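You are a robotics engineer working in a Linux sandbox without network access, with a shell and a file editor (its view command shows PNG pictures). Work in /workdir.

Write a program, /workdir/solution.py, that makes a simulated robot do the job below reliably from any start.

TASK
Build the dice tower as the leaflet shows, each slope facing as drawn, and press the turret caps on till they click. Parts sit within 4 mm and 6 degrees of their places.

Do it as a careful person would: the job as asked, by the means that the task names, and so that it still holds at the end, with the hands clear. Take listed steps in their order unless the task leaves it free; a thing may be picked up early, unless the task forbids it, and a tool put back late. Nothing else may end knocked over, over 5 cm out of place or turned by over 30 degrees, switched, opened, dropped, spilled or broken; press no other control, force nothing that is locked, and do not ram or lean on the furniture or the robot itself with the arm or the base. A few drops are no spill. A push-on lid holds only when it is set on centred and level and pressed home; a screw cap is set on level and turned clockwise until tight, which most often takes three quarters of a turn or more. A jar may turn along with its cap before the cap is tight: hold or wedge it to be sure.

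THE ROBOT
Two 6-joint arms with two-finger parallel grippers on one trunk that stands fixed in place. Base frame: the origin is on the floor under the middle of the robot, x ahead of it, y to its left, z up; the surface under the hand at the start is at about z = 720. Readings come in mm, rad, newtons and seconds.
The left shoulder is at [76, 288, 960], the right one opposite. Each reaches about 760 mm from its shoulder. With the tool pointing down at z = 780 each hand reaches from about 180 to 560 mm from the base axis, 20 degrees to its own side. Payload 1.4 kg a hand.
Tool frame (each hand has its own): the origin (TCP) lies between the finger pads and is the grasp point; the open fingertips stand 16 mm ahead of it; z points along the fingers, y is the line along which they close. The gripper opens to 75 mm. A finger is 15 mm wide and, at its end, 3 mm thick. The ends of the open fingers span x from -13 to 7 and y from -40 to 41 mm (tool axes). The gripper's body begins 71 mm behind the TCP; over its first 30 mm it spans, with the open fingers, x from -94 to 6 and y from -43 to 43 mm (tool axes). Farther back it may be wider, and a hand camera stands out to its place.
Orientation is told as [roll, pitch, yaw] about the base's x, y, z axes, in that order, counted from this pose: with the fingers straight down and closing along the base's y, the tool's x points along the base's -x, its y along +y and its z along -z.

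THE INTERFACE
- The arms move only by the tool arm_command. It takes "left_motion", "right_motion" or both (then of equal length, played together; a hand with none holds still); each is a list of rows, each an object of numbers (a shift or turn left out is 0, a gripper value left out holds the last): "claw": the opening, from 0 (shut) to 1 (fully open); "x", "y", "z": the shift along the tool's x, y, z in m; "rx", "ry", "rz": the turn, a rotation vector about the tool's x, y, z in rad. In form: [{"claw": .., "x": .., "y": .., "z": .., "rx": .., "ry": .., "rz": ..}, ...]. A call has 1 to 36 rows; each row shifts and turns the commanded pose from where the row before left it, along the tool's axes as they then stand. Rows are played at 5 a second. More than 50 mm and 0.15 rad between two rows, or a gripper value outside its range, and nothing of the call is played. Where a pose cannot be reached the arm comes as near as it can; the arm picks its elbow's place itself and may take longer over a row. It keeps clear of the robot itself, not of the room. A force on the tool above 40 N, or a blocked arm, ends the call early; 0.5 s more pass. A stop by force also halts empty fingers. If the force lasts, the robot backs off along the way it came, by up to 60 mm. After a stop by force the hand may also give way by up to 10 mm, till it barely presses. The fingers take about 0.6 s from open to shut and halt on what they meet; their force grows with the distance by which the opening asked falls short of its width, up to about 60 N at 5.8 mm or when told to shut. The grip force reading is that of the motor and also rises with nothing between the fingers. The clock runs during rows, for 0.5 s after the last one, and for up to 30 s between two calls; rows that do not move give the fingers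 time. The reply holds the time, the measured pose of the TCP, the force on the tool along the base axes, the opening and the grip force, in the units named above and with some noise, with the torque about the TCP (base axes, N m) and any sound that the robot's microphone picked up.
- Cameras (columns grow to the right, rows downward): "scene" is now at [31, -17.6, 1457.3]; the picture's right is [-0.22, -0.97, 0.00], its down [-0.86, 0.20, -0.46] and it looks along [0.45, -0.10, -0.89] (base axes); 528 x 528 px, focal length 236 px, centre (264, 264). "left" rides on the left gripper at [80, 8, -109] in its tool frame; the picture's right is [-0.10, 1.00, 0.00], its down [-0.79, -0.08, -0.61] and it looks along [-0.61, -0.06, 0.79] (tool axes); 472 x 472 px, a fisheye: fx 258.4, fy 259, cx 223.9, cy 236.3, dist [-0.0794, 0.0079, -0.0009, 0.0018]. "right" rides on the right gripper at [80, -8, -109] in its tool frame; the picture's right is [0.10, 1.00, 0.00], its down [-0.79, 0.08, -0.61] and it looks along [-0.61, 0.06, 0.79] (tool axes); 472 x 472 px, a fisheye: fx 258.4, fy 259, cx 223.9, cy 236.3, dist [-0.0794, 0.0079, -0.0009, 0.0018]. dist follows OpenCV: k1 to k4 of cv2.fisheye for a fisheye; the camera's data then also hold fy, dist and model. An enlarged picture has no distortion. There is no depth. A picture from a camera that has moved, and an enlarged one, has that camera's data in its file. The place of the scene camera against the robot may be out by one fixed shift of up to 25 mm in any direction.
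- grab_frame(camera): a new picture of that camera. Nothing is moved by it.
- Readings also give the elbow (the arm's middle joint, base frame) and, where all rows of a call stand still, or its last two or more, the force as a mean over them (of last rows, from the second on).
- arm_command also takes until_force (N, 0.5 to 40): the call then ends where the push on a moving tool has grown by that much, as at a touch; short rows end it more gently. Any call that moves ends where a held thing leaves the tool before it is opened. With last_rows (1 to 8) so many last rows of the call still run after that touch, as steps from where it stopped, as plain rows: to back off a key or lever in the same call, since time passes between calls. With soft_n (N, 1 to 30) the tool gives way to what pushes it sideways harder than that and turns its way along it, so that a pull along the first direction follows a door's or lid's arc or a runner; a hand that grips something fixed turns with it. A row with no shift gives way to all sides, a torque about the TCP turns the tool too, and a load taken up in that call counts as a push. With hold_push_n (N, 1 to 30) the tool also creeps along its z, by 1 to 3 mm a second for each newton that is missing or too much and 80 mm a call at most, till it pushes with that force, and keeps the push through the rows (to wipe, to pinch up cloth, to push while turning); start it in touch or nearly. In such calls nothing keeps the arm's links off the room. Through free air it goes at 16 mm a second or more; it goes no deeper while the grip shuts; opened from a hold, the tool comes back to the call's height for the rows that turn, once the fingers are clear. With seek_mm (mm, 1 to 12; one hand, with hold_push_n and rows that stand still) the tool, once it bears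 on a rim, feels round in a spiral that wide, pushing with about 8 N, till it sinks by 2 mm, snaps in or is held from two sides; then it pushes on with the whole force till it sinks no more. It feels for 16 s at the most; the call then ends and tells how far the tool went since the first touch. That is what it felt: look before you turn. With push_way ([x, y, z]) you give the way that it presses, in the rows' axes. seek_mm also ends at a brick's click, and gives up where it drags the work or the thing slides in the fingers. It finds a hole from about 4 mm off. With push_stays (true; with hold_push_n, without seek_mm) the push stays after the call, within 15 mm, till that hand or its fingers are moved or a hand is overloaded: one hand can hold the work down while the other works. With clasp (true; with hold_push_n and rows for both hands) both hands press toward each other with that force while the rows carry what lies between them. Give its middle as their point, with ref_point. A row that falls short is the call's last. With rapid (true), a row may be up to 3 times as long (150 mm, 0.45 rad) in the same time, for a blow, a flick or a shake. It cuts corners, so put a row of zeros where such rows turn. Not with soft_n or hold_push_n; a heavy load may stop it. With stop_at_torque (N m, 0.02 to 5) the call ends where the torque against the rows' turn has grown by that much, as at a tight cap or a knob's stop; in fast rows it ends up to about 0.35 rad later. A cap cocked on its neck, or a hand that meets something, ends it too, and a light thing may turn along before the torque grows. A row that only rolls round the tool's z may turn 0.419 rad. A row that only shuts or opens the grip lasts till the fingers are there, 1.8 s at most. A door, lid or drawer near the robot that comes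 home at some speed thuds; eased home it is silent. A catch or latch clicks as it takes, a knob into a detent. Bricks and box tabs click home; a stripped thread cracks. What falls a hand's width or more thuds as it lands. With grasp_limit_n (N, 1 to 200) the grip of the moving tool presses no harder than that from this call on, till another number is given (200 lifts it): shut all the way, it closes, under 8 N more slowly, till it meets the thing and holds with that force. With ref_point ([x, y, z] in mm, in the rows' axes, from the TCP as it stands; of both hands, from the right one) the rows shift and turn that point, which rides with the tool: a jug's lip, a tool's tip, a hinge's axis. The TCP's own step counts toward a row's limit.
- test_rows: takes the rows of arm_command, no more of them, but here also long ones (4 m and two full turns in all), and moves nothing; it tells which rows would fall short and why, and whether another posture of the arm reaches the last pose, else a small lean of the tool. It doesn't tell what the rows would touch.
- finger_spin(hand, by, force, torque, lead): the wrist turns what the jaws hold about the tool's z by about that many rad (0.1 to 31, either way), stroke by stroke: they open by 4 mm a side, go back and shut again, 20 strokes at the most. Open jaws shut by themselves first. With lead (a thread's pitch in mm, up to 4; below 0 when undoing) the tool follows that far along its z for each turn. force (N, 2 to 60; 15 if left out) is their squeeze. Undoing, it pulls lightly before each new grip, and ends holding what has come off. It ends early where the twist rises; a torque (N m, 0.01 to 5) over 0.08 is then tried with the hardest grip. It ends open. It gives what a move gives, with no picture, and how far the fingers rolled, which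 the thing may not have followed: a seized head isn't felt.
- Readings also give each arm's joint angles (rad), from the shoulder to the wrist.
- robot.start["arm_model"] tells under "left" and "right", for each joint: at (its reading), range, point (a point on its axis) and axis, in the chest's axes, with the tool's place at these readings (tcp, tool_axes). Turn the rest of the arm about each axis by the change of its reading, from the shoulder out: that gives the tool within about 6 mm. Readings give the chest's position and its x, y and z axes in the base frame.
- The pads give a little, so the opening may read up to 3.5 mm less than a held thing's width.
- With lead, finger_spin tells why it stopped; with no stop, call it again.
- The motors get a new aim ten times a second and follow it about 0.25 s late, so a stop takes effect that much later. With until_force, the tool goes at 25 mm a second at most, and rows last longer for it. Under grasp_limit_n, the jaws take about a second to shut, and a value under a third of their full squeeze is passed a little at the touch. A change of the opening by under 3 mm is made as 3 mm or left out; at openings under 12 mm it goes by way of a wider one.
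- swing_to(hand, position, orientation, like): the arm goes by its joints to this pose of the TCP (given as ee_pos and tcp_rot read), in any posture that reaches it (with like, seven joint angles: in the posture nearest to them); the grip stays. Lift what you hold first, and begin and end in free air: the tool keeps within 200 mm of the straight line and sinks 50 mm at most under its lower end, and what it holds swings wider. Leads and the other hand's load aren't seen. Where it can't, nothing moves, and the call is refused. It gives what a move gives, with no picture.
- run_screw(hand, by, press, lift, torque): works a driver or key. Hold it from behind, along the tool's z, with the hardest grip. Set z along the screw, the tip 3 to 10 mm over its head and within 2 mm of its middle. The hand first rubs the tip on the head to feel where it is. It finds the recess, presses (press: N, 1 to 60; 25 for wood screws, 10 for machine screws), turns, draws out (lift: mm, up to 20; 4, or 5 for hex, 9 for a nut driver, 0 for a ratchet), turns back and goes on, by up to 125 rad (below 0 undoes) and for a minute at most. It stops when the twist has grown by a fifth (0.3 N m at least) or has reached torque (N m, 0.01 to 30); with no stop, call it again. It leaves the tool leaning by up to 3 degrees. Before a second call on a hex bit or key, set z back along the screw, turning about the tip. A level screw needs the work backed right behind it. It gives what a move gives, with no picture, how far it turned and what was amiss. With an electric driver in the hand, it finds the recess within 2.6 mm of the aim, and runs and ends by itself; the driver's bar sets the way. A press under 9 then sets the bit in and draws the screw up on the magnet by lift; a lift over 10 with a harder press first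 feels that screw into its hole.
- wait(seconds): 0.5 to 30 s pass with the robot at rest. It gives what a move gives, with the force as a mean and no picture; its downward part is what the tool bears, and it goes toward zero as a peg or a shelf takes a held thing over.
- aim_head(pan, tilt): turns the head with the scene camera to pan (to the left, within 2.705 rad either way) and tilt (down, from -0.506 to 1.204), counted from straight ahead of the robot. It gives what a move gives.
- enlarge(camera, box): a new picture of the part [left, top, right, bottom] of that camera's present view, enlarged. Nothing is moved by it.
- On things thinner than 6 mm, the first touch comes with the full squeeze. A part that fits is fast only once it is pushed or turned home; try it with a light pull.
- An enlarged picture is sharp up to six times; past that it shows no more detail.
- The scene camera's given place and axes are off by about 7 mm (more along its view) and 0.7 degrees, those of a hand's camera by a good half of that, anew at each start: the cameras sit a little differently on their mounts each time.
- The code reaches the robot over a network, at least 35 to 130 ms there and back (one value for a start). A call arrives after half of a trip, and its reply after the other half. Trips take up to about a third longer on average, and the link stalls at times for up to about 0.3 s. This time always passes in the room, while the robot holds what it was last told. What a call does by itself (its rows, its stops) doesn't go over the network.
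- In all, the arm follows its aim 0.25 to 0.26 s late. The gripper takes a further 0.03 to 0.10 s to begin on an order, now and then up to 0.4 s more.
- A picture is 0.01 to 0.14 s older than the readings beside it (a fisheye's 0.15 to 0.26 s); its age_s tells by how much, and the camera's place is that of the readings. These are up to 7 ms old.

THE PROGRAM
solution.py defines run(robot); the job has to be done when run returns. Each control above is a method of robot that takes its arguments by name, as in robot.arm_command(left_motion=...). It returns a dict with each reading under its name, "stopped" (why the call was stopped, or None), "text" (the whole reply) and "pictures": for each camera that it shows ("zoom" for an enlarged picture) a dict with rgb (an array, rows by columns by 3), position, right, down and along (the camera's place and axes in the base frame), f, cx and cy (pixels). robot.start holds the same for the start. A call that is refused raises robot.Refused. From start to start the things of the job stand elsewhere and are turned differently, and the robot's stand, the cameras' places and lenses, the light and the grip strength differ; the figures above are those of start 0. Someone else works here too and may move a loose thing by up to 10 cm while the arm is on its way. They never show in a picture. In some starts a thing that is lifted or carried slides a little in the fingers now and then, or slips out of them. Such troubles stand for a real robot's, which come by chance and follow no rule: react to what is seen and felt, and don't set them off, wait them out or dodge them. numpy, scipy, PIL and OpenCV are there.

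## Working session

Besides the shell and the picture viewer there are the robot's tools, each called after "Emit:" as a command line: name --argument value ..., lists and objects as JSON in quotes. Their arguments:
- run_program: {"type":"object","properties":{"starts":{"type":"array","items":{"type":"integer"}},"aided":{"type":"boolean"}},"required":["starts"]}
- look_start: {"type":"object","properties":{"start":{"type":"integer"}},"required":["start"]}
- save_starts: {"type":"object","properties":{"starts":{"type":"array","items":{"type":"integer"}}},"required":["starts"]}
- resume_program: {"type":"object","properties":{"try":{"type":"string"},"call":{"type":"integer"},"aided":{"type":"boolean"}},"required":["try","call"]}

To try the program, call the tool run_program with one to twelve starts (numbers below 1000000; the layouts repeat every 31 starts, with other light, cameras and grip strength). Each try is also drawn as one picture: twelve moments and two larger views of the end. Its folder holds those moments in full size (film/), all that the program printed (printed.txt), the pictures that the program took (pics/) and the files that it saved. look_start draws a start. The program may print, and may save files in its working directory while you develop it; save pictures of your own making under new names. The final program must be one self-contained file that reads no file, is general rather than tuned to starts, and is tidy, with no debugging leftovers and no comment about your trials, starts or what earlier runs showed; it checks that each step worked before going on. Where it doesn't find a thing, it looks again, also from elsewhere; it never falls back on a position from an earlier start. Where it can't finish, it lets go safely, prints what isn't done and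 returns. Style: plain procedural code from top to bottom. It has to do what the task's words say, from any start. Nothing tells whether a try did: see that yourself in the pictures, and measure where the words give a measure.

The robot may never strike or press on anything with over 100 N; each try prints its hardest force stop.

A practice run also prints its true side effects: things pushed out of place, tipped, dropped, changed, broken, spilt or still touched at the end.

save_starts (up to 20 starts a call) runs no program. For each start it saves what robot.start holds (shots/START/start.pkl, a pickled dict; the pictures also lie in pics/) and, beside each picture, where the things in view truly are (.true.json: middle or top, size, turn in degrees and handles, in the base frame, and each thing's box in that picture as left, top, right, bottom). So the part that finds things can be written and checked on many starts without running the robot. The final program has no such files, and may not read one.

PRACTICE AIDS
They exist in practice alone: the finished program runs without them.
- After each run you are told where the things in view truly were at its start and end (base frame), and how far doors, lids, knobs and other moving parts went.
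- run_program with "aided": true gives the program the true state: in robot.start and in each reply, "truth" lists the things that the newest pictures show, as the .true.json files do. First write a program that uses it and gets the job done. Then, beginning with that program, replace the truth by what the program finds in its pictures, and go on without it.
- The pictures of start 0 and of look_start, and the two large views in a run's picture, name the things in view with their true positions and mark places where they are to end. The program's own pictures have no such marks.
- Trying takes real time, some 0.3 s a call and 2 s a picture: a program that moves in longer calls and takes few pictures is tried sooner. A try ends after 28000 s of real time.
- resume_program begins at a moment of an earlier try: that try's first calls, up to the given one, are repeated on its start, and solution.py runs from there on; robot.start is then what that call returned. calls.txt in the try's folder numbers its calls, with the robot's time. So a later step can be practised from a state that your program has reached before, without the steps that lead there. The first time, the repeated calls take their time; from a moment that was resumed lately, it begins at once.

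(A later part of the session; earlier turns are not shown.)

Emit:
run_program --starts '[10,11,12,13,14,15,16,17,18,19]' --aided true

```text
start 10: the program ran to its end; ended at 1062 s after 382 calls; force stops 2, the hardest at 40 N; side effects: none; picture: runs/017_start10/film.png
truly, at the start (base frame, mm): dice tower base middle [583.0, -122.0, 792.0], turned -84.0 degrees; dice ramp middle [373.0, 223.0, 750.0], turned 110.0 degrees; dice chute middle [416.0, 346.0, 747.0], turned -128.0 degrees; dice chute middle [623.0, 217.0, 747.0], turned 80.0 degrees; corner post middle [367.0, -344.0, 813.0], turned -101.0 degrees; corner post middle [357.0, -398.0, 813.0], turned -101.0 degrees; corner post middle [346.0, -452.0, 813.0], turned -101.0 degrees; corner post middle [336.0, -506.0, 813.0], turned -101.0 degrees; wall panel middle [544.0, -378.0, 794.0], turned -11.0 degrees; wall panel middle [523.0, -486.0, 794.0], turned -11.0 degrees; gate panel middle [513.0, -540.0, 794.0], turned -11.0 degrees; window panel middle [533.0, -432.0, 794.0], turned -11.0 degrees; tower crown middle [391.0, -40.0, 733.0], turned 19.0 degrees; end fence middle [423.0, -396.0, 745.0], turned -101.0 degrees; turret cap middle [507.0, 23.0, 728.0], turned -175.0 degrees; turret cap middle [442.0, 139.0, 739.0], turned 84.0 degrees
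truly, at the end (base frame, mm): dice tower base middle [583.0, -122.0, 792.0], turned -84.0 degrees; dice ramp middle [373.0, 224.0, 750.0], turned 110.0 degrees; dice chute middle [416.0, 346.0, 747.0], turned -128.0 degrees; dice chute middle [623.0, 217.0, 747.0], turned 80.0 degrees; corner post middle [367.0, -344.0, 813.0], turned -101.0 degrees; corner post middle [357.0, -398.0, 813.0], turned -101.0 degrees; corner post middle [346.0, -452.0, 813.0], turned -101.0 degrees; corner post middle [336.0, -506.0, 813.0], turned -101.0 degrees; wall panel middle [544.0, -378.0, 794.0], turned -11.0 degrees; wall panel middle [523.0, -486.0, 794.0], turned -11.0 degrees; gate panel middle [513.0, -540.0, 794.0], turned -11.0 degrees; window panel middle [533.0, -432.0, 794.0], turned -11.0 degrees; tower crown middle [381.0, -12.0, 733.0], turned 6.0 degrees; end fence middle [423.0, -396.0, 745.0], turned -101.0 degrees; turret cap middle [507.0, 23.0, 728.0], turned -175.0 degrees; turret cap middle [442.0, 136.0, 739.0], turned -76.0 degrees
Trying again: the right arm did not get there (stopped in row 3 (right hand): the force on the tool passed its limit at 40 N (the readings are from after the stop); the commanded pose is now the measured one).
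Trying again: the left arm did not get there (stopped in row 3 (left hand): the force on the tool passed its limit at 40 N (the readings are from after the stop); the commanded pose is now the measured one).
Stopped: no progress.
Not built in: post, post, post, post, fence, crown, cap, cap, cap, cap.
calls 382 sim 1062.2 real 1869 cpu 181

start 11: the program ran to its end; ended at 2009 s after 932 calls; force stops 1, the hardest at 40 N; side effects: none; picture: runs/017_start11/film.png
truly, at the start (base frame, mm): dice tower base middle [550.0, -40.0, 792.0], turned -16.0 degrees; dice ramp middle [348.0, 59.0, 742.0], turned 57.0 degrees; dice chute middle [340.0, 443.0, 747.0], turned 70.0 degrees; dice chute middle [368.0, 343.0, 750.0], turned -115.0 degrees; corner post middle [363.0, -229.0, 813.0], turned -101.0 degrees; corner post middle [352.0, -283.0, 813.0], turned -101.0 degrees; corner post middle [342.0, -337.0, 813.0], turned -101.0 degrees; corner post middle [331.0, -391.0, 813.0], turned -101.0 degrees; wall panel middle [540.0, -264.0, 794.0], turned -11.0 degrees; wall panel middle [518.0, -372.0, 794.0], turned -11.0 degrees; gate panel middle [508.0, -426.0, 794.0], turned -11.0 degrees; window panel middle [529.0, -318.0, 794.0], turned -11.0 degrees; tower crown middle [491.0, 176.0, 741.0], turned 79.0 degrees; end fence middle [419.0, -281.0, 745.0], turned -101.0 degrees; turret cap middle [636.0, 506.0, 731.0], turned 117.0 degrees; turret cap middle [479.0, 321.0, 739.0], turned 136.0 degrees
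truly, at the end (base frame, mm): dice tower base middle [449.0, -117.0, 792.0], turned -12.0 degrees; dice ramp middle [348.0, 59.0, 742.0], turned 57.0 degrees; dice chute middle [318.0, 442.0, 747.0], turned 40.0 degrees; dice chute middle [319.0, 337.0, 750.0], turned -125.0 degrees; corner post middle [442.0, -69.0, 813.0], turned -11.0 degrees; corner post middle [354.0, -51.0, 813.0], turned -13.0 degrees; corner post middle [423.0, -157.0, 814.0], turned -102.0 degrees; corner post middle [335.0, -139.0, 813.0], turned 78.0 degrees; wall panel middle [539.0, -264.0, 794.0], turned -11.0 degrees; wall panel middle [518.0, -372.0, 794.0], turned -11.0 degrees; gate panel middle [508.0, -426.0, 794.0], turned -11.0 degrees; window panel middle [529.0, -318.0, 794.0], turned -11.0 degrees; tower crown middle [389.0, -103.0, 891.0], turned 78.0 degrees; end fence middle [559.0, -140.0, 745.0], turned -102.0 degrees; turret cap middle [423.0, -156.0, 904.0], turned 159.0 degrees; turret cap middle [442.0, -69.0, 904.0], turned 167.0 degrees
Trying again: the cap is not where it seemed to be.
Trying again: the left arm did not get there (stopped in row 5 (left hand): the force on the tool passed its limit at 40 N (the readings are from after the stop); the commanded pose is now the measured one).
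skipping no progress
The tower is built.
calls 932 sim 2008.5 real 4035 cpu 305

start 12: the program ran to its end; ended at 605 s after 237 calls; force stops 0; side effects: none; picture: runs/017_start12/film.png
truly, at the start (base frame, mm): dice tower base middle [482.0, 22.0, 792.0], turned -86.0 degrees; dice ramp middle [504.0, 401.0, 749.0], turned 112.0 degrees; dice chute middle [294.0, 312.0, 750.0], turned -108.0 degrees; dice chute middle [254.0, 93.0, 742.0], turned 26.0 degrees; corner post middle [253.0, -251.0, 813.0], turned -93.0 degrees; corner post middle [250.0, -306.0, 813.0], turned -93.0 degrees; corner post middle [248.0, -361.0, 813.0], turned -95.0 degrees; corner post middle [244.0, -416.0, 813.0], turned -93.0 degrees; wall panel middle [433.0, -261.0, 794.0], turned -3.0 degrees; wall panel middle [427.0, -371.0, 794.0], turned -3.0 degrees; gate panel middle [424.0, -426.0, 794.0], turned -3.0 degrees; window panel middle [430.0, -316.0, 794.0], turned -3.0 degrees; tower crown middle [292.0, -50.0, 733.0], turned -59.0 degrees; end fence middle [316.0, -295.0, 745.0], turned -93.0 degrees; turret cap middle [274.0, 497.0, 731.0], turned 162.0 degrees; turret cap middle [383.0, 302.0, 739.0], turned 77.0 degrees
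truly, at the end (base frame, mm): dice tower base middle [482.0, 22.0, 792.0], turned -86.0 degrees; dice ramp middle [504.0, 401.0, 749.0], turned 112.0 degrees; dice chute middle [294.0, 312.0, 750.0], turned -108.0 degrees; dice chute middle [254.0, 93.0, 742.0], turned 26.0 degrees; corner post middle [253.0, -251.0, 813.0], turned -93.0 degrees; corner post middle [250.0, -306.0, 813.0], turned -93.0 degrees; corner post middle [248.0, -361.0, 813.0], turned -95.0 degrees; corner post middle [244.0, -416.0, 813.0], turned -93.0 degrees; wall panel middle [433.0, -261.0, 794.0], turned -3.0 degrees; wall panel middle [427.0, -371.0, 794.0], turned -3.0 degrees; gate panel middle [424.0, -426.0, 794.0], turned -3.0 degrees; window panel middle [430.0, -316.0, 794.0], turned -3.0 degrees; tower crown middle [265.0, -67.0, 733.0], turned -63.0 degrees; end fence middle [316.0, -295.0, 745.0], turned -93.0 degrees; turret cap middle [274.0, 497.0, 731.0], turned 162.0 degrees; turret cap middle [383.0, 302.0, 739.0], turned 77.0 degrees
Trying again: the right arm did not get there (out of reach).
Trying again: the left arm did not get there (out of reach).
Trying again: the right arm did not get there (out of reach).
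Trying again: the right arm did not get there (out of reach).
Trying again: the right arm did not get there (out of reach).
Trying again: the left arm did not get there (out of reach).
Trying again: the right arm did not get there (out of reach).
Trying again: the left arm did not get there (out of reach).
Stopped: the left arm did not get there (out of reach).
Not built in: post, post, post, post, fence, crown, cap, cap, cap, cap.
calls 237 sim 605.0 real 1089 cpu 134

start 13: the program ran to its end; ended at 2124 s after 1076 calls; force stops 0; side effects: none; picture: runs/017_start13/film.png
truly, at the start (base frame, mm): dice tower base middle [537.0, -74.0, 792.0], turned 69.0 degrees; dice ramp middle [319.0, -153.0, 742.0], turned 80.0 degrees; dice chute middle [373.0, -35.0, 742.0], turned -71.0 degrees; dice chute middle [363.0, 320.0, 750.0], turned 35.0 degrees; corner post middle [296.0, -283.0, 813.0], turned -97.0 degrees; corner post middle [290.0, -338.0, 813.0], turned -97.0 degrees; corner post middle [283.0, -392.0, 813.0], turned -97.0 degrees; corner post middle [276.0, -447.0, 813.0], turned -97.0 degrees; wall panel middle [475.0, -305.0, 794.0], turned -7.0 degrees; wall panel middle [462.0, -414.0, 794.0], turned -7.0 degrees; gate panel middle [455.0, -469.0, 794.0], turned -7.0 degrees; window panel middle [468.0, -360.0, 794.0], turned -7.0 degrees; tower crown middle [558.0, 162.0, 741.0], turned 27.0 degrees; end fence middle [356.0, -331.0, 745.0], turned -97.0 degrees; turret cap middle [268.0, 7.0, 731.0], turned -121.0 degrees; turret cap middle [429.0, 227.0, 739.0], turned -129.0 degrees
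truly, at the end (base frame, mm): dice tower base middle [471.0, -36.0, 792.0], turned -12.0 degrees; dice ramp middle [319.0, -153.0, 742.0], turned 80.0 degrees; dice chute middle [291.0, 451.0, 742.0], turned 35.0 degrees; dice chute middle [365.0, 323.0, 750.0], turned 35.0 degrees; corner post middle [464.0, 12.0, 813.0], turned -101.0 degrees; corner post middle [376.0, 31.0, 813.0], turned -11.0 degrees; corner post middle [445.0, -76.0, 814.0], turned -102.0 degrees; corner post middle [357.0, -57.0, 813.0], turned -102.0 degrees; wall panel middle [475.0, -305.0, 794.0], turned -7.0 degrees; wall panel middle [462.0, -414.0, 794.0], turned -7.0 degrees; gate panel middle [455.0, -469.0, 794.0], turned -7.0 degrees; window panel middle [468.0, -360.0, 794.0], turned -7.0 degrees; tower crown middle [411.0, -23.0, 891.0], turned -12.0 degrees; end fence middle [581.0, -60.0, 745.0], turned -102.0 degrees; turret cap middle [268.0, 7.0, 731.0], turned -121.0 degrees; turret cap middle [445.0, -76.0, 904.0], turned 6.0 degrees
Trying again: the fence does not go into its place.
Trying again: the left arm did not get there (out of reach).
Trying again: the left arm did not get there (out of reach).
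Trying again: the left arm did not get there (out of reach).
Trying again: the fingers have missed the cap.
Trying again: the right arm cannot reach so far.
Trying again: the left arm did not get there (out of reach).
Trying again: the right arm did not get there (out of reach).
Trying again: the right arm did not get there (out of reach).
Trying again: the left arm did not get there (out of reach).
Trying again: the left arm did not get there (out of reach).
Trying again: the left arm did not get there (out of reach).
Trying again: the right arm did not get there (out of reach).
Trying again: the left arm did not get there (out of reach).
Trying again: the left arm did not get there (out of reach).
Trying again: no free way for the right arm.
skipping the left arm did not get there (out of reach)
The left hand is not clear: the left arm did not get there (out of reach).
The tower is built.
calls 1075 sim 2124.3 real 4570 cpu 278

start 14: the program ran to its end; ended at 2011 s after 1041 calls; force stops 0; side effects: none; picture: runs/017_start14/film.png
truly, at the start (base frame, mm): dice tower base middle [556.0, -45.0, 792.0], turned 42.0 degrees; dice ramp middle [348.0, -78.0, 742.0], turned 44.0 degrees; dice chute middle [630.0, 309.0, 747.0], turned -104.0 degrees; dice chute middle [338.0, 158.0, 750.0], turned 3.0 degrees; corner post middle [379.0, -274.0, 813.0], turned -102.0 degrees; corner post middle [367.0, -327.0, 813.0], turned -102.0 degrees; corner post middle [355.0, -381.0, 813.0], turned -102.0 degrees; corner post middle [343.0, -435.0, 813.0], turned -102.0 degrees; wall panel middle [555.0, -313.0, 794.0], turned -12.0 degrees; wall panel middle [531.0, -420.0, 794.0], turned -12.0 degrees; gate panel middle [519.0, -474.0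, 794.0], turned -12.0 degrees; window panel middle [543.0, -366.0, 794.0], turned -12.0 degrees; tower crown middle [522.0, 198.0, 741.0], turned -90.0 degrees; end fence middle [434.0, -327.0, 745.0], turned -102.0 degrees; turret cap middle [296.0, 255.0, 731.0], turned 137.0 degrees; turret cap middle [461.0, 301.0, 739.0], turned 107.0 degrees
truly, at the end (base frame, mm): dice tower base middle [457.0, -96.0, 792.0], turned -12.0 degrees; dice ramp middle [384.0, 453.0, 742.0], turned 150.0 degrees; dice chute middle [630.0, 309.0, 747.0], turned -104.0 degrees; dice chute middle [339.0, 159.0, 750.0], turned 3.0 degrees; corner post middle [450.0, -49.0, 813.0], turned -102.0 degrees; corner post middle [362.0, -30.0, 813.0], turned -12.0 degrees; corner post middle [431.0, -137.0, 813.0], turned -102.0 degrees; corner post middle [343.0, -118.0, 813.0], turned -11.0 degrees; wall panel middle [554.0, -313.0, 794.0], turned -12.0 degrees; wall panel middle [531.0, -420.0, 794.0], turned -12.0 degrees; gate panel middle [519.0, -474.0, 794.0], turned -12.0 degrees; window panel middle [542.0, -366.0, 794.0], turned -12.0 degrees; tower crown middle [397.0, -83.0, 891.0], turned -102.0 degrees; end fence middle [567.0, -120.0, 745.0], turned -102.0 degrees; turret cap middle [343.0, -118.0, 904.0], turned 60.0 degrees; turret cap middle [431.0, -137.0, 905.0], turned 42.0 degrees
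Trying again: the sightings of the base do not agree.
Trying again: the fence does not go into its place.
Trying again: the left arm did not get there (out of reach).
Trying again: the left arm did not get there (out of reach).
Trying again: the cap does not stand as it was set down.
Trying again: the cap is not where it seemed to be.
The tower is built.
calls 1041 sim 2011.2 real 4542 cpu 233

start 15: the program ran to its end; ended at 319 s after 135 calls; force stops 0; side effects: none; picture: runs/017_start15/film.png
truly, at the start (base frame, mm): dice tower base middle [625.0, -60.0, 792.0], turned -123.0 degrees; dice ramp middle [442.0, -126.0, 742.0], turned -90.0 degrees; dice chute middle [427.0, 398.0, 747.0], turned 98.0 degrees; dice chute middle [361.0, 124.0, 747.0], turned -175.0 degrees; corner post middle [393.0, -296.0, 813.0], turned -89.0 degrees; corner post middle [395.0, -351.0, 813.0], turned -89.0 degrees; corner post middle [396.0, -406.0, 813.0], turned -89.0 degrees; corner post middle [397.0, -461.0, 813.0], turned -89.0 degrees; wall panel middle [573.0, -291.0, 794.0], turned 1.0 degrees; wall panel middle [576.0, -401.0, 794.0], turned 1.0 degrees; gate panel middle [577.0, -456.0, 794.0], turned 1.0 degrees; window panel middle [574.0, -346.0, 794.0], turned 1.0 degrees; tower crown middle [559.0, 170.0, 741.0], turned 22.0 degrees; end fence middle [459.0, -334.0, 745.0], turned -89.0 degrees; turret cap middle [408.0, 499.0, 731.0], turned 81.0 degrees; turret cap middle [515.0, 277.0, 739.0], turned -42.0 degrees
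truly, at the end (base frame, mm): dice tower base middle [625.0, -60.0, 792.0], turned -123.0 degrees; dice ramp middle [442.0, -126.0, 742.0], turned -90.0 degrees; dice chute middle [427.0, 398.0, 747.0], turned 98.0 degrees; dice chute middle [361.0, 124.0, 747.0], turned -175.0 degrees; corner post middle [393.0, -296.0, 813.0], turned -89.0 degrees; corner post middle [395.0, -351.0, 813.0], turned -89.0 degrees; corner post middle [396.0, -406.0, 813.0], turned -89.0 degrees; corner post middle [397.0, -461.0, 813.0], turned -89.0 degrees; wall panel middle [573.0, -291.0, 794.0], turned 1.0 degrees; wall panel middle [576.0, -401.0, 794.0], turned 1.0 degrees; gate panel middle [577.0, -456.0, 794.0], turned 1.0 degrees; window panel middle [574.0, -346.0, 794.0], turned 1.0 degrees; tower crown middle [559.0, 170.0, 741.0], turned 22.0 degrees; end fence middle [459.0, -334.0, 745.0], turned -89.0 degrees; turret cap middle [408.0, 499.0, 731.0], turned 81.0 degrees; turret cap middle [515.0, 277.0, 739.0], turned -42.0 degrees
Trying again: the sightings of the base do not agree.
Trying again: the sightings of the base do not agree.
Trying again: the sightings of the base do not agree.
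Trying again: the sightings of the base do not agree.
Stopped: the parts are not to be seen.
Not built in: post, post, post, post, fence, crown, cap, cap, cap, cap.
calls 135 sim 318.8 real 599 cpu 77

start 16: the program ran to its end; ended at 1726 s after 858 calls; force stops 0; side effects: none; picture: runs/017_start16/film.png
truly, at the start (base frame, mm): dice tower base middle [469.0, -145.0, 792.0], turned -135.0 degrees; dice ramp middle [276.0, -30.0, 742.0], turned -180.0 degrees; dice chute middle [714.0, 267.0, 742.0], turned -7.0 degrees; dice chute middle [439.0, 37.0, 742.0], turned -84.0 degrees; corner post middle [300.0, -341.0, 813.0], turned -89.0 degrees; corner post middle [301.0, -396.0, 813.0], turned -89.0 degrees; corner post middle [302.0, -451.0, 813.0], turned -89.0 degrees; corner post middle [303.0, -506.0, 813.0], turned -89.0 degrees; wall panel middle [480.0, -338.0, 794.0], turned 1.0 degrees; wall panel middle [482.0, -448.0, 794.0], turned 1.0 degrees; gate panel middle [483.0, -503.0, 794.0], turned 1.0 degrees; window panel middle [481.0, -393.0, 794.0], turned 1.0 degrees; tower crown middle [561.0, 138.0, 739.0], turned 7.0 degrees; end fence middle [366.0, -380.0, 745.0], turned -89.0 degrees; turret cap middle [481.0, 238.0, 739.0], turned -76.0 degrees; turret cap middle [398.0, 216.0, 739.0], turned -91.0 degrees
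truly, at the end (base frame, mm): dice tower base middle [469.0, -144.0, 792.0], turned -13.0 degrees; dice ramp middle [276.0, -30.0, 742.0], turned -180.0 degrees; dice chute middle [714.0, 267.0, 742.0], turned -7.0 degrees; dice chute middle [432.0, 25.0, 742.0], turned -97.0 degrees; corner post middle [462.0, -96.0, 813.0], turned -13.0 degrees; corner post middle [374.0, -77.0, 813.0], turned -13.0 degrees; corner post middle [443.0, -184.0, 813.0], turned -103.0 degrees; corner post middle [355.0, -165.0, 813.0], turned -103.0 degrees; wall panel middle [480.0, -338.0, 794.0], turned 1.0 degrees; wall panel middle [482.0, -448.0, 794.0], turned 1.0 degrees; gate panel middle [483.0, -503.0, 794.0], turned 1.0 degrees; window panel middle [481.0, -393.0, 794.0], turned 1.0 degrees; tower crown middle [409.0, -131.0, 891.0], turned -13.0 degrees; end fence middle [579.0, -168.0, 745.0], turned 77.0 degrees; turret cap middle [374.0, -77.0, 904.0], turned 117.0 degrees; turret cap middle [462.0, -96.0, 904.0], turned 39.0 degrees
Trying again: the left hand's camera does not find the base.
Trying again: the cap is not where it was.
Trying again: the left arm did not get there (out of reach).
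Trying again: something holds the right arm back.
Trying again: the left arm cannot reach so far.
Trying again: the left arm did not get there (out of reach).
Trying again: the left arm did not get there (out of reach).
The tower is built.
calls 858 sim 1725.5 real 3664 cpu 204

start 17: the program ran to its end; ended at 1236 s after 675 calls; force stops 0; side effects: none; picture: runs/017_start17/film.png
truly, at the start (base frame, mm): dice tower base middle [624.0, -120.0, 792.0], turned -123.0 degrees; dice ramp middle [373.0, -197.0, 742.0], turned 5.0 degrees; dice chute middle [460.0, 280.0, 750.0], turned 23.0 degrees; dice chute middle [539.0, 388.0, 742.0], turned -18.0 degrees; corner post middle [396.0, -343.0, 813.0], turned -88.0 degrees; corner post middle [398.0, -398.0, 813.0], turned -88.0 degrees; corner post middle [400.0, -453.0, 813.0], turned -88.0 degrees; corner post middle [402.0, -508.0, 813.0], turned -88.0 degrees; wall panel middle [576.0, -336.0, 794.0], turned 2.0 degrees; wall panel middle [580.0, -446.0, 794.0], turned 2.0 degrees; gate panel middle [582.0, -501.0, 794.0], turned 2.0 degrees; window panel middle [578.0, -391.0, 794.0], turned 2.0 degrees; tower crown middle [614.0, 121.0, 741.0], turned 83.0 degrees; end fence middle [463.0, -381.0, 745.0], turned -88.0 degrees; turret cap middle [746.0, 429.0, 731.0], turned -31.0 degrees; turret cap middle [525.0, 237.0, 743.0], turned -90.0 degrees
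truly, at the end (base frame, mm): dice tower base middle [491.0, -61.0, 792.0], turned -12.0 degrees; dice ramp middle [373.0, -197.0, 742.0], turned 5.0 degrees; dice chute middle [460.0, 280.0, 750.0], turned 23.0 degrees; dice chute middle [539.0, 388.0, 742.0], turned -18.0 degrees; corner post middle [484.0, -13.0, 813.0], turned -12.0 degrees; corner post middle [396.0, 6.0, 814.0], turned -13.0 degrees; corner post middle [464.0, -101.0, 814.0], turned -102.0 degrees; corner post middle [377.0, -81.0, 813.0], turned -102.0 degrees; wall panel middle [575.0, -336.0, 794.0], turned 2.0 degrees; wall panel middle [580.0, -446.0, 794.0], turned 2.0 degrees; gate panel middle [582.0, -501.0, 794.0], turned 2.0 degrees; window panel middle [578.0, -391.0, 794.0], turned 2.0 degrees; tower crown middle [431.0, -48.0, 891.0], turned 78.0 degrees; end fence middle [600.0, -85.0, 745.0], turned 78.0 degrees; turret cap middle [746.0, 429.0, 731.0], turned -31.0 degrees; turret cap middle [484.0, -13.0, 904.0], turned -99.0 degrees
Trying again: the right arm cannot reach so far.
Trying again: the right arm cannot reach so far.
Trying again: no way to take the cap.
Trying again: no way to take the cap.
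Trying again: no way to take the cap.
Trying again: no way to take the cap.
Trying again: no way to take the cap.
Trying again: no way to take the cap.
Trying again: no way to take the cap.
Trying again: no way to take the cap.
skipping no way to take the cap
The tower is built.
calls 675 sim 1219.9 real 2722 cpu 170

start 18: the program ran to its end; ended at 1343 s after 806 calls; force stops 0; side effects: tower fence is still touched; picture: runs/017_start18/film.png
truly, at the start (base frame, mm): dice tower base middle [498.0, -143.0, 792.0], turned 144.0 degrees; dice ramp middle [571.0, 413.0, 742.0], turned -167.0 degrees; dice chute middle [351.0, 193.0, 750.0], turned 116.0 degrees; dice chute middle [317.0, 45.0, 747.0], turned 137.0 degrees; corner post middle [324.0, -338.0, 813.0], turned -98.0 degrees; corner post middle [316.0, -393.0, 813.0], turned -98.0 degrees; corner post middle [308.0, -447.0, 813.0], turned -98.0 degrees; corner post middle [301.0, -501.0, 813.0], turned -98.0 degrees; wall panel middle [502.0, -364.0, 794.0], turned -8.0 degrees; wall panel middle [487.0, -473.0, 794.0], turned -8.0 degrees; gate panel middle [479.0, -527.0, 794.0], turned -8.0 degrees; window panel middle [494.0, -418.0, 794.0], turned -8.0 degrees; tower crown middle [534.0, 114.0, 741.0], turned 175.0 degrees; end fence middle [383.0, -387.0, 745.0], turned -98.0 degrees; turret cap middle [228.0, 39.0, 731.0], turned -165.0 degrees; turret cap middle [448.0, 256.0, 739.0], turned 125.0 degrees
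truly, at the end (base frame, mm): dice tower base middle [457.0, -127.0, 792.0], turned -13.0 degrees; dice ramp middle [571.0, 413.0, 742.0], turned -167.0 degrees; dice chute middle [351.0, 193.0, 750.0], turned 116.0 degrees; dice chute middle [317.0, 45.0, 747.0], turned 137.0 degrees; corner post middle [451.0, -79.0, 813.0], turned -101.0 degrees; corner post middle [363.0, -59.0, 813.0], turned -12.0 degrees; corner post middle [431.0, -167.0, 813.0], turned -103.0 degrees; corner post middle [343.0, -147.0, 813.0], turned -102.0 degrees; wall panel middle [502.0, -364.0, 794.0], turned -8.0 degrees; wall panel middle [487.0, -473.0, 794.0], turned -8.0 degrees; gate panel middle [479.0, -527.0, 794.0], turned -8.0 degrees; window panel middle [494.0, -418.0, 794.0], turned -8.0 degrees; tower crown middle [534.0, 114.0, 741.0], turned 175.0 degrees; end fence middle [269.0, -573.0, 975.0], turned -51.0 degrees; turret cap middle [228.0, 39.0, 731.0], turned -165.0 degrees; turret cap middle [448.0, 256.0, 739.0], turned 125.0 degrees
Trying again: the fence does not go into its place.
Trying again: the fence does not go into its place.
Trying again: the right arm cannot reach so far.
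Trying again: the right arm cannot hold the fence over its place.
Trying again: the right arm cannot reach so far.
Trying again: the right arm cannot reach so far.
Trying again: the right arm cannot reach so far.
Trying again: the right arm cannot reach so far.
skipping the right arm cannot reach so far
The right hand is not clear: the right arm cannot reach so far.
Trying again: the right arm cannot reach so far.
Trying again: the right arm cannot reach so far.
Trying again: the right arm cannot reach so far.
Trying again: the right arm cannot reach so far.
Trying again: the right arm cannot reach so far.
Trying again: the right arm cannot reach so far.
Trying again: the right arm cannot reach so far.
Trying again: the right arm cannot reach so far.
Stopped: the right arm cannot reach so far.
The right hand is not clear: the right arm cannot reach so far.
Not built in: crown, cap, cap, cap, cap.
calls 806 sim 1278.1 real 3261 cpu 177

start 19: the program ran to its end; ended at 2044 s after 985 calls; force stops 0; side effects: none; picture: runs/017_start19/film.png
truly, at the start (base frame, mm): dice tower base middle [547.0, -152.0, 792.0], turned 47.0 degrees; dice ramp middle [377.0, 65.0, 750.0], turned -84.0 degrees; dice chute middle [348.0, -80.0, 742.0], turned -9.0 degrees; dice chute middle [369.0, 147.0, 750.0], turned -84.0 degrees; corner post middle [355.0, -371.0, 813.0], turned -96.0 degrees; corner post middle [350.0, -426.0, 813.0], turned -96.0 degrees; corner post middle [344.0, -481.0, 813.0], turned -96.0 degrees; corner post middle [338.0, -535.0, 813.0], turned -96.0 degrees; wall panel middle [534.0, -390.0, 794.0], turned -6.0 degrees; wall panel middle [523.0, -499.0, 794.0], turned -6.0 degrees; gate panel middle [517.0, -554.0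, 794.0], turned -6.0 degrees; window panel middle [529.0, -444.0, 794.0], turned -6.0 degrees; tower crown middle [526.0, 98.0, 741.0], turned -166.0 degrees; end fence middle [416.0, -418.0, 745.0], turned -96.0 degrees; turret cap middle [437.0, 312.0, 728.0], turned 89.0 degrees; turret cap middle [475.0, 184.0, 739.0], turned -91.0 degrees
truly, at the end (base frame, mm): dice tower base middle [504.0, -86.0, 792.0], turned -16.0 degrees; dice ramp middle [384.0, 87.0, 750.0], turned -17.0 degrees; dice chute middle [348.0, 363.0, 742.0], turned -110.0 degrees; dice chute middle [365.0, 143.0, 750.0], turned -76.0 degrees; corner post middle [510.0, -56.0, 829.0], turned -19.0 degrees; corner post middle [424.0, -25.0, 829.0], turned -20.0 degrees; corner post middle [476.0, -124.0, 813.0], turned -106.0 degrees; corner post middle [389.0, -100.0, 813.0], turned -106.0 degrees; wall panel middle [534.0, -390.0, 794.0], turned -6.0 degrees; wall panel middle [523.0, -499.0, 794.0], turned -6.0 degrees; gate panel middle [517.0, -554.0, 794.0], turned -6.0 degrees; window panel middle [528.0, -444.0, 794.0], turned -6.0 degrees; tower crown middle [453.0, -78.0, 910.0], turned 159.0 degrees; end fence middle [612.0, -115.0, 745.0], turned 74.0 degrees; turret cap middle [512.0, -50.0, 919.0], turned -172.0 degrees; turret cap middle [590.0, 4.0, 731.0], turned 89.0 degrees
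Trying again: the tower is not where it was.
Trying again: the cap has left its place.
Trying again: no way to take the cap.
Trying again: no way to take the cap.
Trying again: no way to take the cap.
Trying again: the cap is not where it seemed to be.
Trying again: the right arm cannot reach so far.
Trying again: the right arm cannot reach so far.
skipping the right arm cannot reach so far
Trying again: the crown has left its place.
Trying again: the crown is not where it seemed to be.
Trying again: the base is not to be seen.
Trying again: the base is not to be seen.
Trying again: the base is not to be seen.
Trying again: the base is not to be seen.
Trying again: the base is not to be seen.
Trying again: no way to take the crown.
Stopped: the base is not to be seen.
Not built in: crown, cap, cap, cap.
calls 985 sim 2043.6 real 4999 cpu 778
```

```bash
cd /workdir
cat tools/show; for s in 10 12; do echo == $s; grep -v -E "= route|set_fingers" runs/017_start$s/trace.txt | cut -c1-215 | sed -n '15,62p'; done
```

```text
#!/bin/bash
# show RUN a b [width]
awk -v a=$2 -v b=$3 '$1>=a && $1<=b' /workdir/runs/$1/trace.txt | grep -v '^ *[0-9]* *[0-9.]* *\. ' | grep -v "joints allow" | grep -v "= route" | sed 's/  */ /g; s/ cpu [0-9.]*//' | cut -c1-${4:-200}
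== 10
  47  102.5  = search_table post@[358 -343 728 -11 0] post@[348 -397 728 -11 0] post@[337 -451 728 -11 0] post@[327 -505 728 -11 0] wall@[535 -377 728 -11 0] window@[525 -431 728 -11 0] wall@[514 -485 728 -11 0] gat
  47  102.5 do_step  3
  47  102.5  = plan_hop None crown@[383 -39 720 19 0]
  47  102.5  drag crown@[383 -39 720 19 0] 
  50  126.4   = line_up 1.20 in 0
  53  134.5   survey  
  60  141.4    = search_table post@[358 -343 728 -11 0] post@[348 -397 728 -11 0] post@[337 -451 728 -11 0] post@[327 -505 728 -11 0] wall@[535 -377 728 -11 0] window@[525 -431 728 -11 0] wall@[514 -485 728 -11 0] g
  60  141.4  RAISE do_step Replan() 
  60  141.4 do_step  3
  60  141.4  look_closely crown@[367 -11 719 17 0] 
  63  156.1  RAISE do_step Replan() 
  63  156.1 do_step  3
  63  156.1  = plan_hop None crown@[363 -10 720 17 0]
  63  156.1  drag crown@[363 -10 720 17 0] 
  68  178.4   = line_up 0.46 in 0
  71  186.8   survey  
  78  193.1    = search_table post@[358 -343 728 -11 0] post@[348 -397 728 -11 0] post@[337 -451 728 -11 0] post@[327 -505 728 -11 0] wall@[535 -377 728 -11 0] window@[525 -431 728 -11 0] wall@[514 -485 728 -11 0] g
  78  193.1  RAISE do_step Replan() 
  78  193.1 do_step  3
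  78  193.1  look_closely crown@[363 -8 720 14 0] 
  81  211.5  RAISE do_step Replan() 
  81  211.5 do_step  3
  81  211.5  = plan_hop None crown@[361 -6 720 14 0]
  81  211.5  drag crown@[361 -6 720 14 0] 
  84  221.7   = line_up 1.34 in 0
  87  229.5   survey  
  95  240.4    = search_table post@[358 -343 728 -11 0] post@[348 -397 728 -11 0] post@[337 -451 728 -11 0] post@[327 -505 728 -11 0] wall@[535 -377 728 -11 0] window@[525 -431 728 -11 0] wall@[514 -485 728 -11 0] g
  95  240.4  RAISE do_step Replan() 
  95  240.4 do_step  3
  95  240.4  look_closely crown@[381 -40 719 17 0] 
  98  256.4  RAISE do_step Replan() 
  98  256.4 do_step  3
  98  256.4  = plan_hop None crown@[376 -39 720 17 0]
  98  256.4  drag crown@[376 -39 720 17 0] 
 101  267.4   = line_up 0.80 in 0
 102  268.6   !! {'stopped': 'stopped in row 3 (right hand): the force on the tool passed its limit at 40 N (the readings are from after the stop); the commanded pose is now the measured one', 'stops so far': '1, th
 103  269.5   !! {'stops so far': '1, the hardest at 40 N', 20: 'stops so far: 1, the hardest at 40 N'}
 103  269.5   RAISE drag Trouble('the right arm did not get there (stopped in row 3 (right hand): the force on the tool passed its limit at 40 N (the readings are from after the stop); the commanded pose is now the 
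 103  269.5 back_off left 
 103  269.5 back_off right 
 104  271.4  !! {'stops so far': '1, the hardest at 40 N', 21: 'stops so far: 1, the hardest at 40 N'}
 104  271.4 survey  
 105  279.4  !! {'stops so far': '1, the hardest at 40 N', 21: 'stops so far: 1, the hardest at 40 N'}
 106  282.6  !! {'stops so far': '1, the hardest at 40 N', 21: 'stops so far: 1, the hardest at 40 N'}
 112  282.6  = search_table post@[358 -343 728 -11 0] post@[348 -397 728 -11 0] post@[337 -451 728 -11 0] post@[327 -505 728 -11 0] wall@[535 -377 728 -11 0] window@[525 -431 728 -11 0] wall@[514 -485 728 -11 0] gat
 112  282.6 do_step  3
 112  282.6  = plan_hop None crown@[376 -39 720 17 0]
 112  282.6  drag crown@[376 -39 720 17 0] 
== 12
  50  117.8  = search_table post@[252 -253 728 -2 0] post@[250 -308 728 -2 0] post@[248 -363 728 -2 0] post@[246 -417 728 -2 0] wall@[432 -259 728 -2 0] window@[430 -314 728 -2 0] wall@[428 -369 728 -2 0] gate@[426 
  50  117.8 do_step  3
  50  117.8  = plan_hop None crown@[288 -51 720 32 0]
  50  117.8  drag crown@[288 -51 720 32 0] 
  56  159.7   = line_up 1.45 in 2
  59  167.8   survey  
  67  177.7    = search_table post@[252 -253 728 -2 0] post@[250 -308 728 -2 0] post@[248 -363 728 -2 0] post@[246 -417 728 -2 0] wall@[432 -259 728 -2 0] window@[430 -314 728 -2 0] wall@[428 -369 728 -2 0] gate@[42
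  67  177.7  RAISE do_step Replan() 
  67  177.7 do_step  3
  67  177.7  look_closely crown@[288 -50 720 32 0] 
  70  197.9  RAISE do_step Replan() 
  70  197.9 do_step  3
  70  197.9  = plan_hop None crown@[285 -47 720 32 0]
  70  197.9  drag crown@[285 -47 720 32 0] 
  72  203.4   !! {17: "right hand out of reach, approached as far as the arm can: row 11 (row 11: the arm would meet the robot's body; short by 4.0 mm and 0.035 rad)"}
  73  204.3   RAISE drag Trouble('the right arm did not get there (out of reach)') 
  73  204.3 back_off left 
  73  204.3 back_off right 
  73  204.3 survey  
  81  215.9  = search_table post@[252 -253 728 -2 0] post@[250 -308 728 -2 0] post@[248 -363 728 -2 0] post@[246 -417 728 -2 0] wall@[432 -259 728 -2 0] window@[430 -314 728 -2 0] wall@[428 -369 728 -2 0] gate@[426 
  81  215.9 do_step  3
  81  215.9  = plan_hop None crown@[285 -47 720 32 0]
  81  215.9  drag crown@[285 -47 720 32 0] 
  87  237.8   = line_up 1.24 in 2
  88  238.7   !! {9: "left hand out of reach, approached as far as the arm can: row 1 (row 1: the arm would meet the robot's body; short by 32.0 mm and 0.052 rad)"}
  89  239.5   RAISE drag Trouble('the left arm did not get there (out of reach)') 
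  89  239.5 back_off left 
  90  241.3 back_off right 
  90  241.3 survey  
  98  252.0  = search_table post@[252 -253 728 -2 0] post@[250 -308 728 -2 0] post@[248 -363 728 -2 0] post@[246 -417 728 -2 0] wall@[432 -259 728 -2 0] window@[430 -314 728 -2 0] wall@[428 -369 728 -2 0] gate@[426 
  98  252.0 do_step  3
  98  252.0  = plan_hop None crown@[285 -47 720 32 0]
  98  252.0  drag crown@[285 -47 720 32 0] 
 103  272.1   = line_up 1.50 in 1
 106  280.1   survey  
 114  289.9    = search_table post@[252 -253 728 -2 0] post@[250 -308 728 -2 0] post@[248 -363 728 -2 0] post@[246 -417 728 -2 0] wall@[432 -259 728 -2 0] window@[430 -314 728 -2 0] wall@[428 -369 728 -2 0] gate@[42
 114  289.9  RAISE do_step Replan() 
 114  289.9 do_step  3
 114  289.9  look_closely crown@[321 -82 719 36 0] 
 116  304.7  RAISE do_step Replan() 
 116  304.7 do_step  3
 116  304.7  = plan_hop None crown@[318 -81 720 36 0]
 116  304.7  drag crown@[318 -81 720 36 0] 
 122  330.6   = line_up 1.45 in 0
 125  338.5   survey  
 133  348.1    = search_table post@[252 -253 728 -2 0] post@[250 -308 728 -2 0] post@[248 -363 728 -2 0] post@[246 -417 728 -2 0] wall@[432 -259 728 -2 0] window@[430 -314 728 -2 0] wall@[428 -369 728 -2 0] gate@[42
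 133  348.1  RAISE do_step Replan() 
 133  348.1 do_step  3
```

```bash
cd /workdir; grep -h "out of reach," runs/017_*/trace.txt | sed 's/.*!! //' | cut -c1-190 | sed 's/^{[0-9]*: //' | head -50; for s in 14 15 16; do echo == $s; tools/show 017_start$s 0 60 150 | head -30; done
```

```text
"right hand out of reach, approached as far as the arm can: row 11 (row 11: the arm would meet the robot's body; short by 4.0 mm and 0.035 rad)"}
"left hand out of reach, approached as far as the arm can: row 1 (row 1: the arm would meet the robot's body; short by 32.0 mm and 0.052 rad)"}
"right hand out of reach, approached as far as the arm can: row 3 (row 3: the arm would meet the robot's body; short by 12.0 mm and 0.0 rad)"}
"right hand out of reach, approached as far as the arm can: row 5 (row 5: the arm would meet the robot's body; short by 3.0 mm and 0.017 rad)"}
"right hand out of reach, approached as far as the arm can: row 11 (row 11: the arm would meet the robot's body; short by 12.0 mm and 0.035 rad)"}
"left hand out of reach, approached as far as the arm can: row 1 (row 1: the arm would meet the robot's body; short by 26.0 mm and 0.052 rad)"}
"right hand out of reach, approached as far as the arm can: row 4 (row 4: the arm would meet the robot's body; short by 9.0 mm and 0.035 rad)"}
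"left hand out of reach, approached as far as the arm can: row 5 (row 5: the arm would meet the robot's body; short by 4.0 mm and 0.0 rad)"}
"left hand out of reach, approached as far as the arm can: row 1 (row 1: the arm would meet the robot's body; short by 18.0 mm and 0.035 rad)"}
"left hand out of reach, approached as far as the arm can: row 20 (row 20: the arm would meet the robot's body; short by 6.0 mm and 0.017 rad)"}
"left hand out of reach, approached as far as the arm can: row 14 (row 14: the arm would meet the robot's body; short by 5.0 mm and 0.07 rad)"}
"left hand out of reach, approached as far as the arm can: row 3 (row 3: the arm would meet the robot's body; short by 8.0 mm and 0.017 rad)"}
"left hand out of reach, approached as far as the arm can: row 15 (row 15: the arm would meet the robot's body; short by 16.0 mm and 0.122 rad)"}
"right hand out of reach, approached as far as the arm can: row 16 (row 16: the arm would meet the robot's body; short by 30.0 mm and 0.105 rad)"}
"right hand out of reach, approached as far as the arm can: row 18 (row 18: the arm would meet the robot's body; short by 4.0 mm and 0.0 rad)"}
"left hand out of reach, approached as far as the arm can: row 20 (row 20: the arm would meet the robot's body; short by 9.0 mm and 0.122 rad)"}
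"left hand out of reach, approached as far as the arm can: row 1 (row 1: the arm would meet the robot's body; short by 11.0 mm and 0.087 rad)"}
"left hand out of reach, approached as far as the arm can: row 14 (row 14: the arm would meet the robot's body; short by 6.0 mm and 0.087 rad)"}
"right hand out of reach, approached as far as the arm can: row 13 (row 13: the arm would meet the robot's body; short by 6.0 mm and 0.017 rad)"}
"left hand out of reach, approached as far as the arm can: row 14 (row 14: the arm would meet the robot's body; short by 2.0 mm and 0.07 rad)"}
"left hand out of reach, approached as far as the arm can: row 3 (row 3: the arm would meet the robot's body; short by 30.0 mm and 0.087 rad)"}
"left hand out of reach, approached as far as the arm can: row 14 (row 14: the arm would meet the robot's body; short by 6.0 mm and 0.105 rad)"}
"left hand out of reach, approached as far as the arm can: row 1 (row 1: the arm would meet the robot's body; short by 8.0 mm and 0.052 rad)"}
"left hand out of reach, approached as far as the arm can: row 2 (row 2: the arm would meet the robot's body; short by 8.0 mm and 0.0 rad)"}
"left hand out of reach, approached as far as the arm can: row 4 (row 4: the arm would meet the robot's body; short by 4.0 mm and 0.017 rad)"}
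"left hand out of reach, approached as far as the arm can: row 4 (row 4: the arm would meet the robot's body; short by 8.0 mm and 0.0 rad)"}
{'the left wrist leant on something, up to 5 N': '', 9: "left hand out of reach, approached as far as the arm can: row 4 (row 4: the arm would meet the robot's body; short by 13.0 mm and 0.0
"left hand out of reach, approached as far as the arm can: row 26 (row 26: the arm would meet the robot's body; short by 7.0 mm and 0.14 rad)"}
== 14
 2 2.5 first_survey 1.00 
 17 30.5 = sight_base True
 19 35.7 = sight_base True
 21 40.3 = sight_base True
 23 47.0 = sight_base True
 25 50.8 = sight_base True
 27 56.6 = sight_base True
 30 69.0 = sight_base True
 32 75.5 = sight_base True
 34 81.9 = sight_base True
 36 87.0 = sight_base True
 39 97.9 = sight_base True
 39 97.9 RAISE calibrate_arms Trouble('the sightings of the base do not agree') 
 39 97.9 first_survey 0.92 
 53 123.7 = sight_base True
 55 128.9 = sight_base True
 57 132.2 = sight_base True
 59 140.4 = sight_base True
== 15
 2 2.5 first_survey 1.00 
 17 27.2 = sight_base True
 19 32.3 = sight_base True
 21 39.4 = sight_base True
 23 46.3 = sight_base True
 25 50.2 = sight_base True
 27 54.3 = sight_base True
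 30 66.5 = sight_base True
 32 70.6 = sight_base True
 34 74.0 = sight_base True
 36 77.0 = sight_base True
 38 82.4 = sight_base True
 40 89.3 = sight_base True
 40 89.3 RAISE calibrate_arms Trouble('the sightings of the base do not agree') 
 40 89.3 first_survey 0.92 
 54 114.0 = sight_base True
 56 120.1 = sight_base True
 58 127.0 = sight_base True
 60 132.0 = sight_base True
== 16
 2 2.5 first_survey 1.00 
 17 32.4 = sight_base True
 19 39.7 = sight_base True
 21 44.8 = sight_base False
 23 48.4 = sight_base False
 25 52.7 = sight_base False
 27 60.9 = sight_base False
 29 67.7 = sight_base False
 31 73.1 = sight_base False
 33 80.5 = sight_base False
 36 89.8 = sight_base False
 37 97.4 RAISE calibrate_arms Trouble("the left hand's camera does not find the base") 
 37 97.4 first_survey 0.92 
 51 119.0 = sight_base True
 53 125.5 = sight_base True
 55 128.6 = sight_base True
 57 133.9 = sight_base True
 59 138.8 = sight_base True
```

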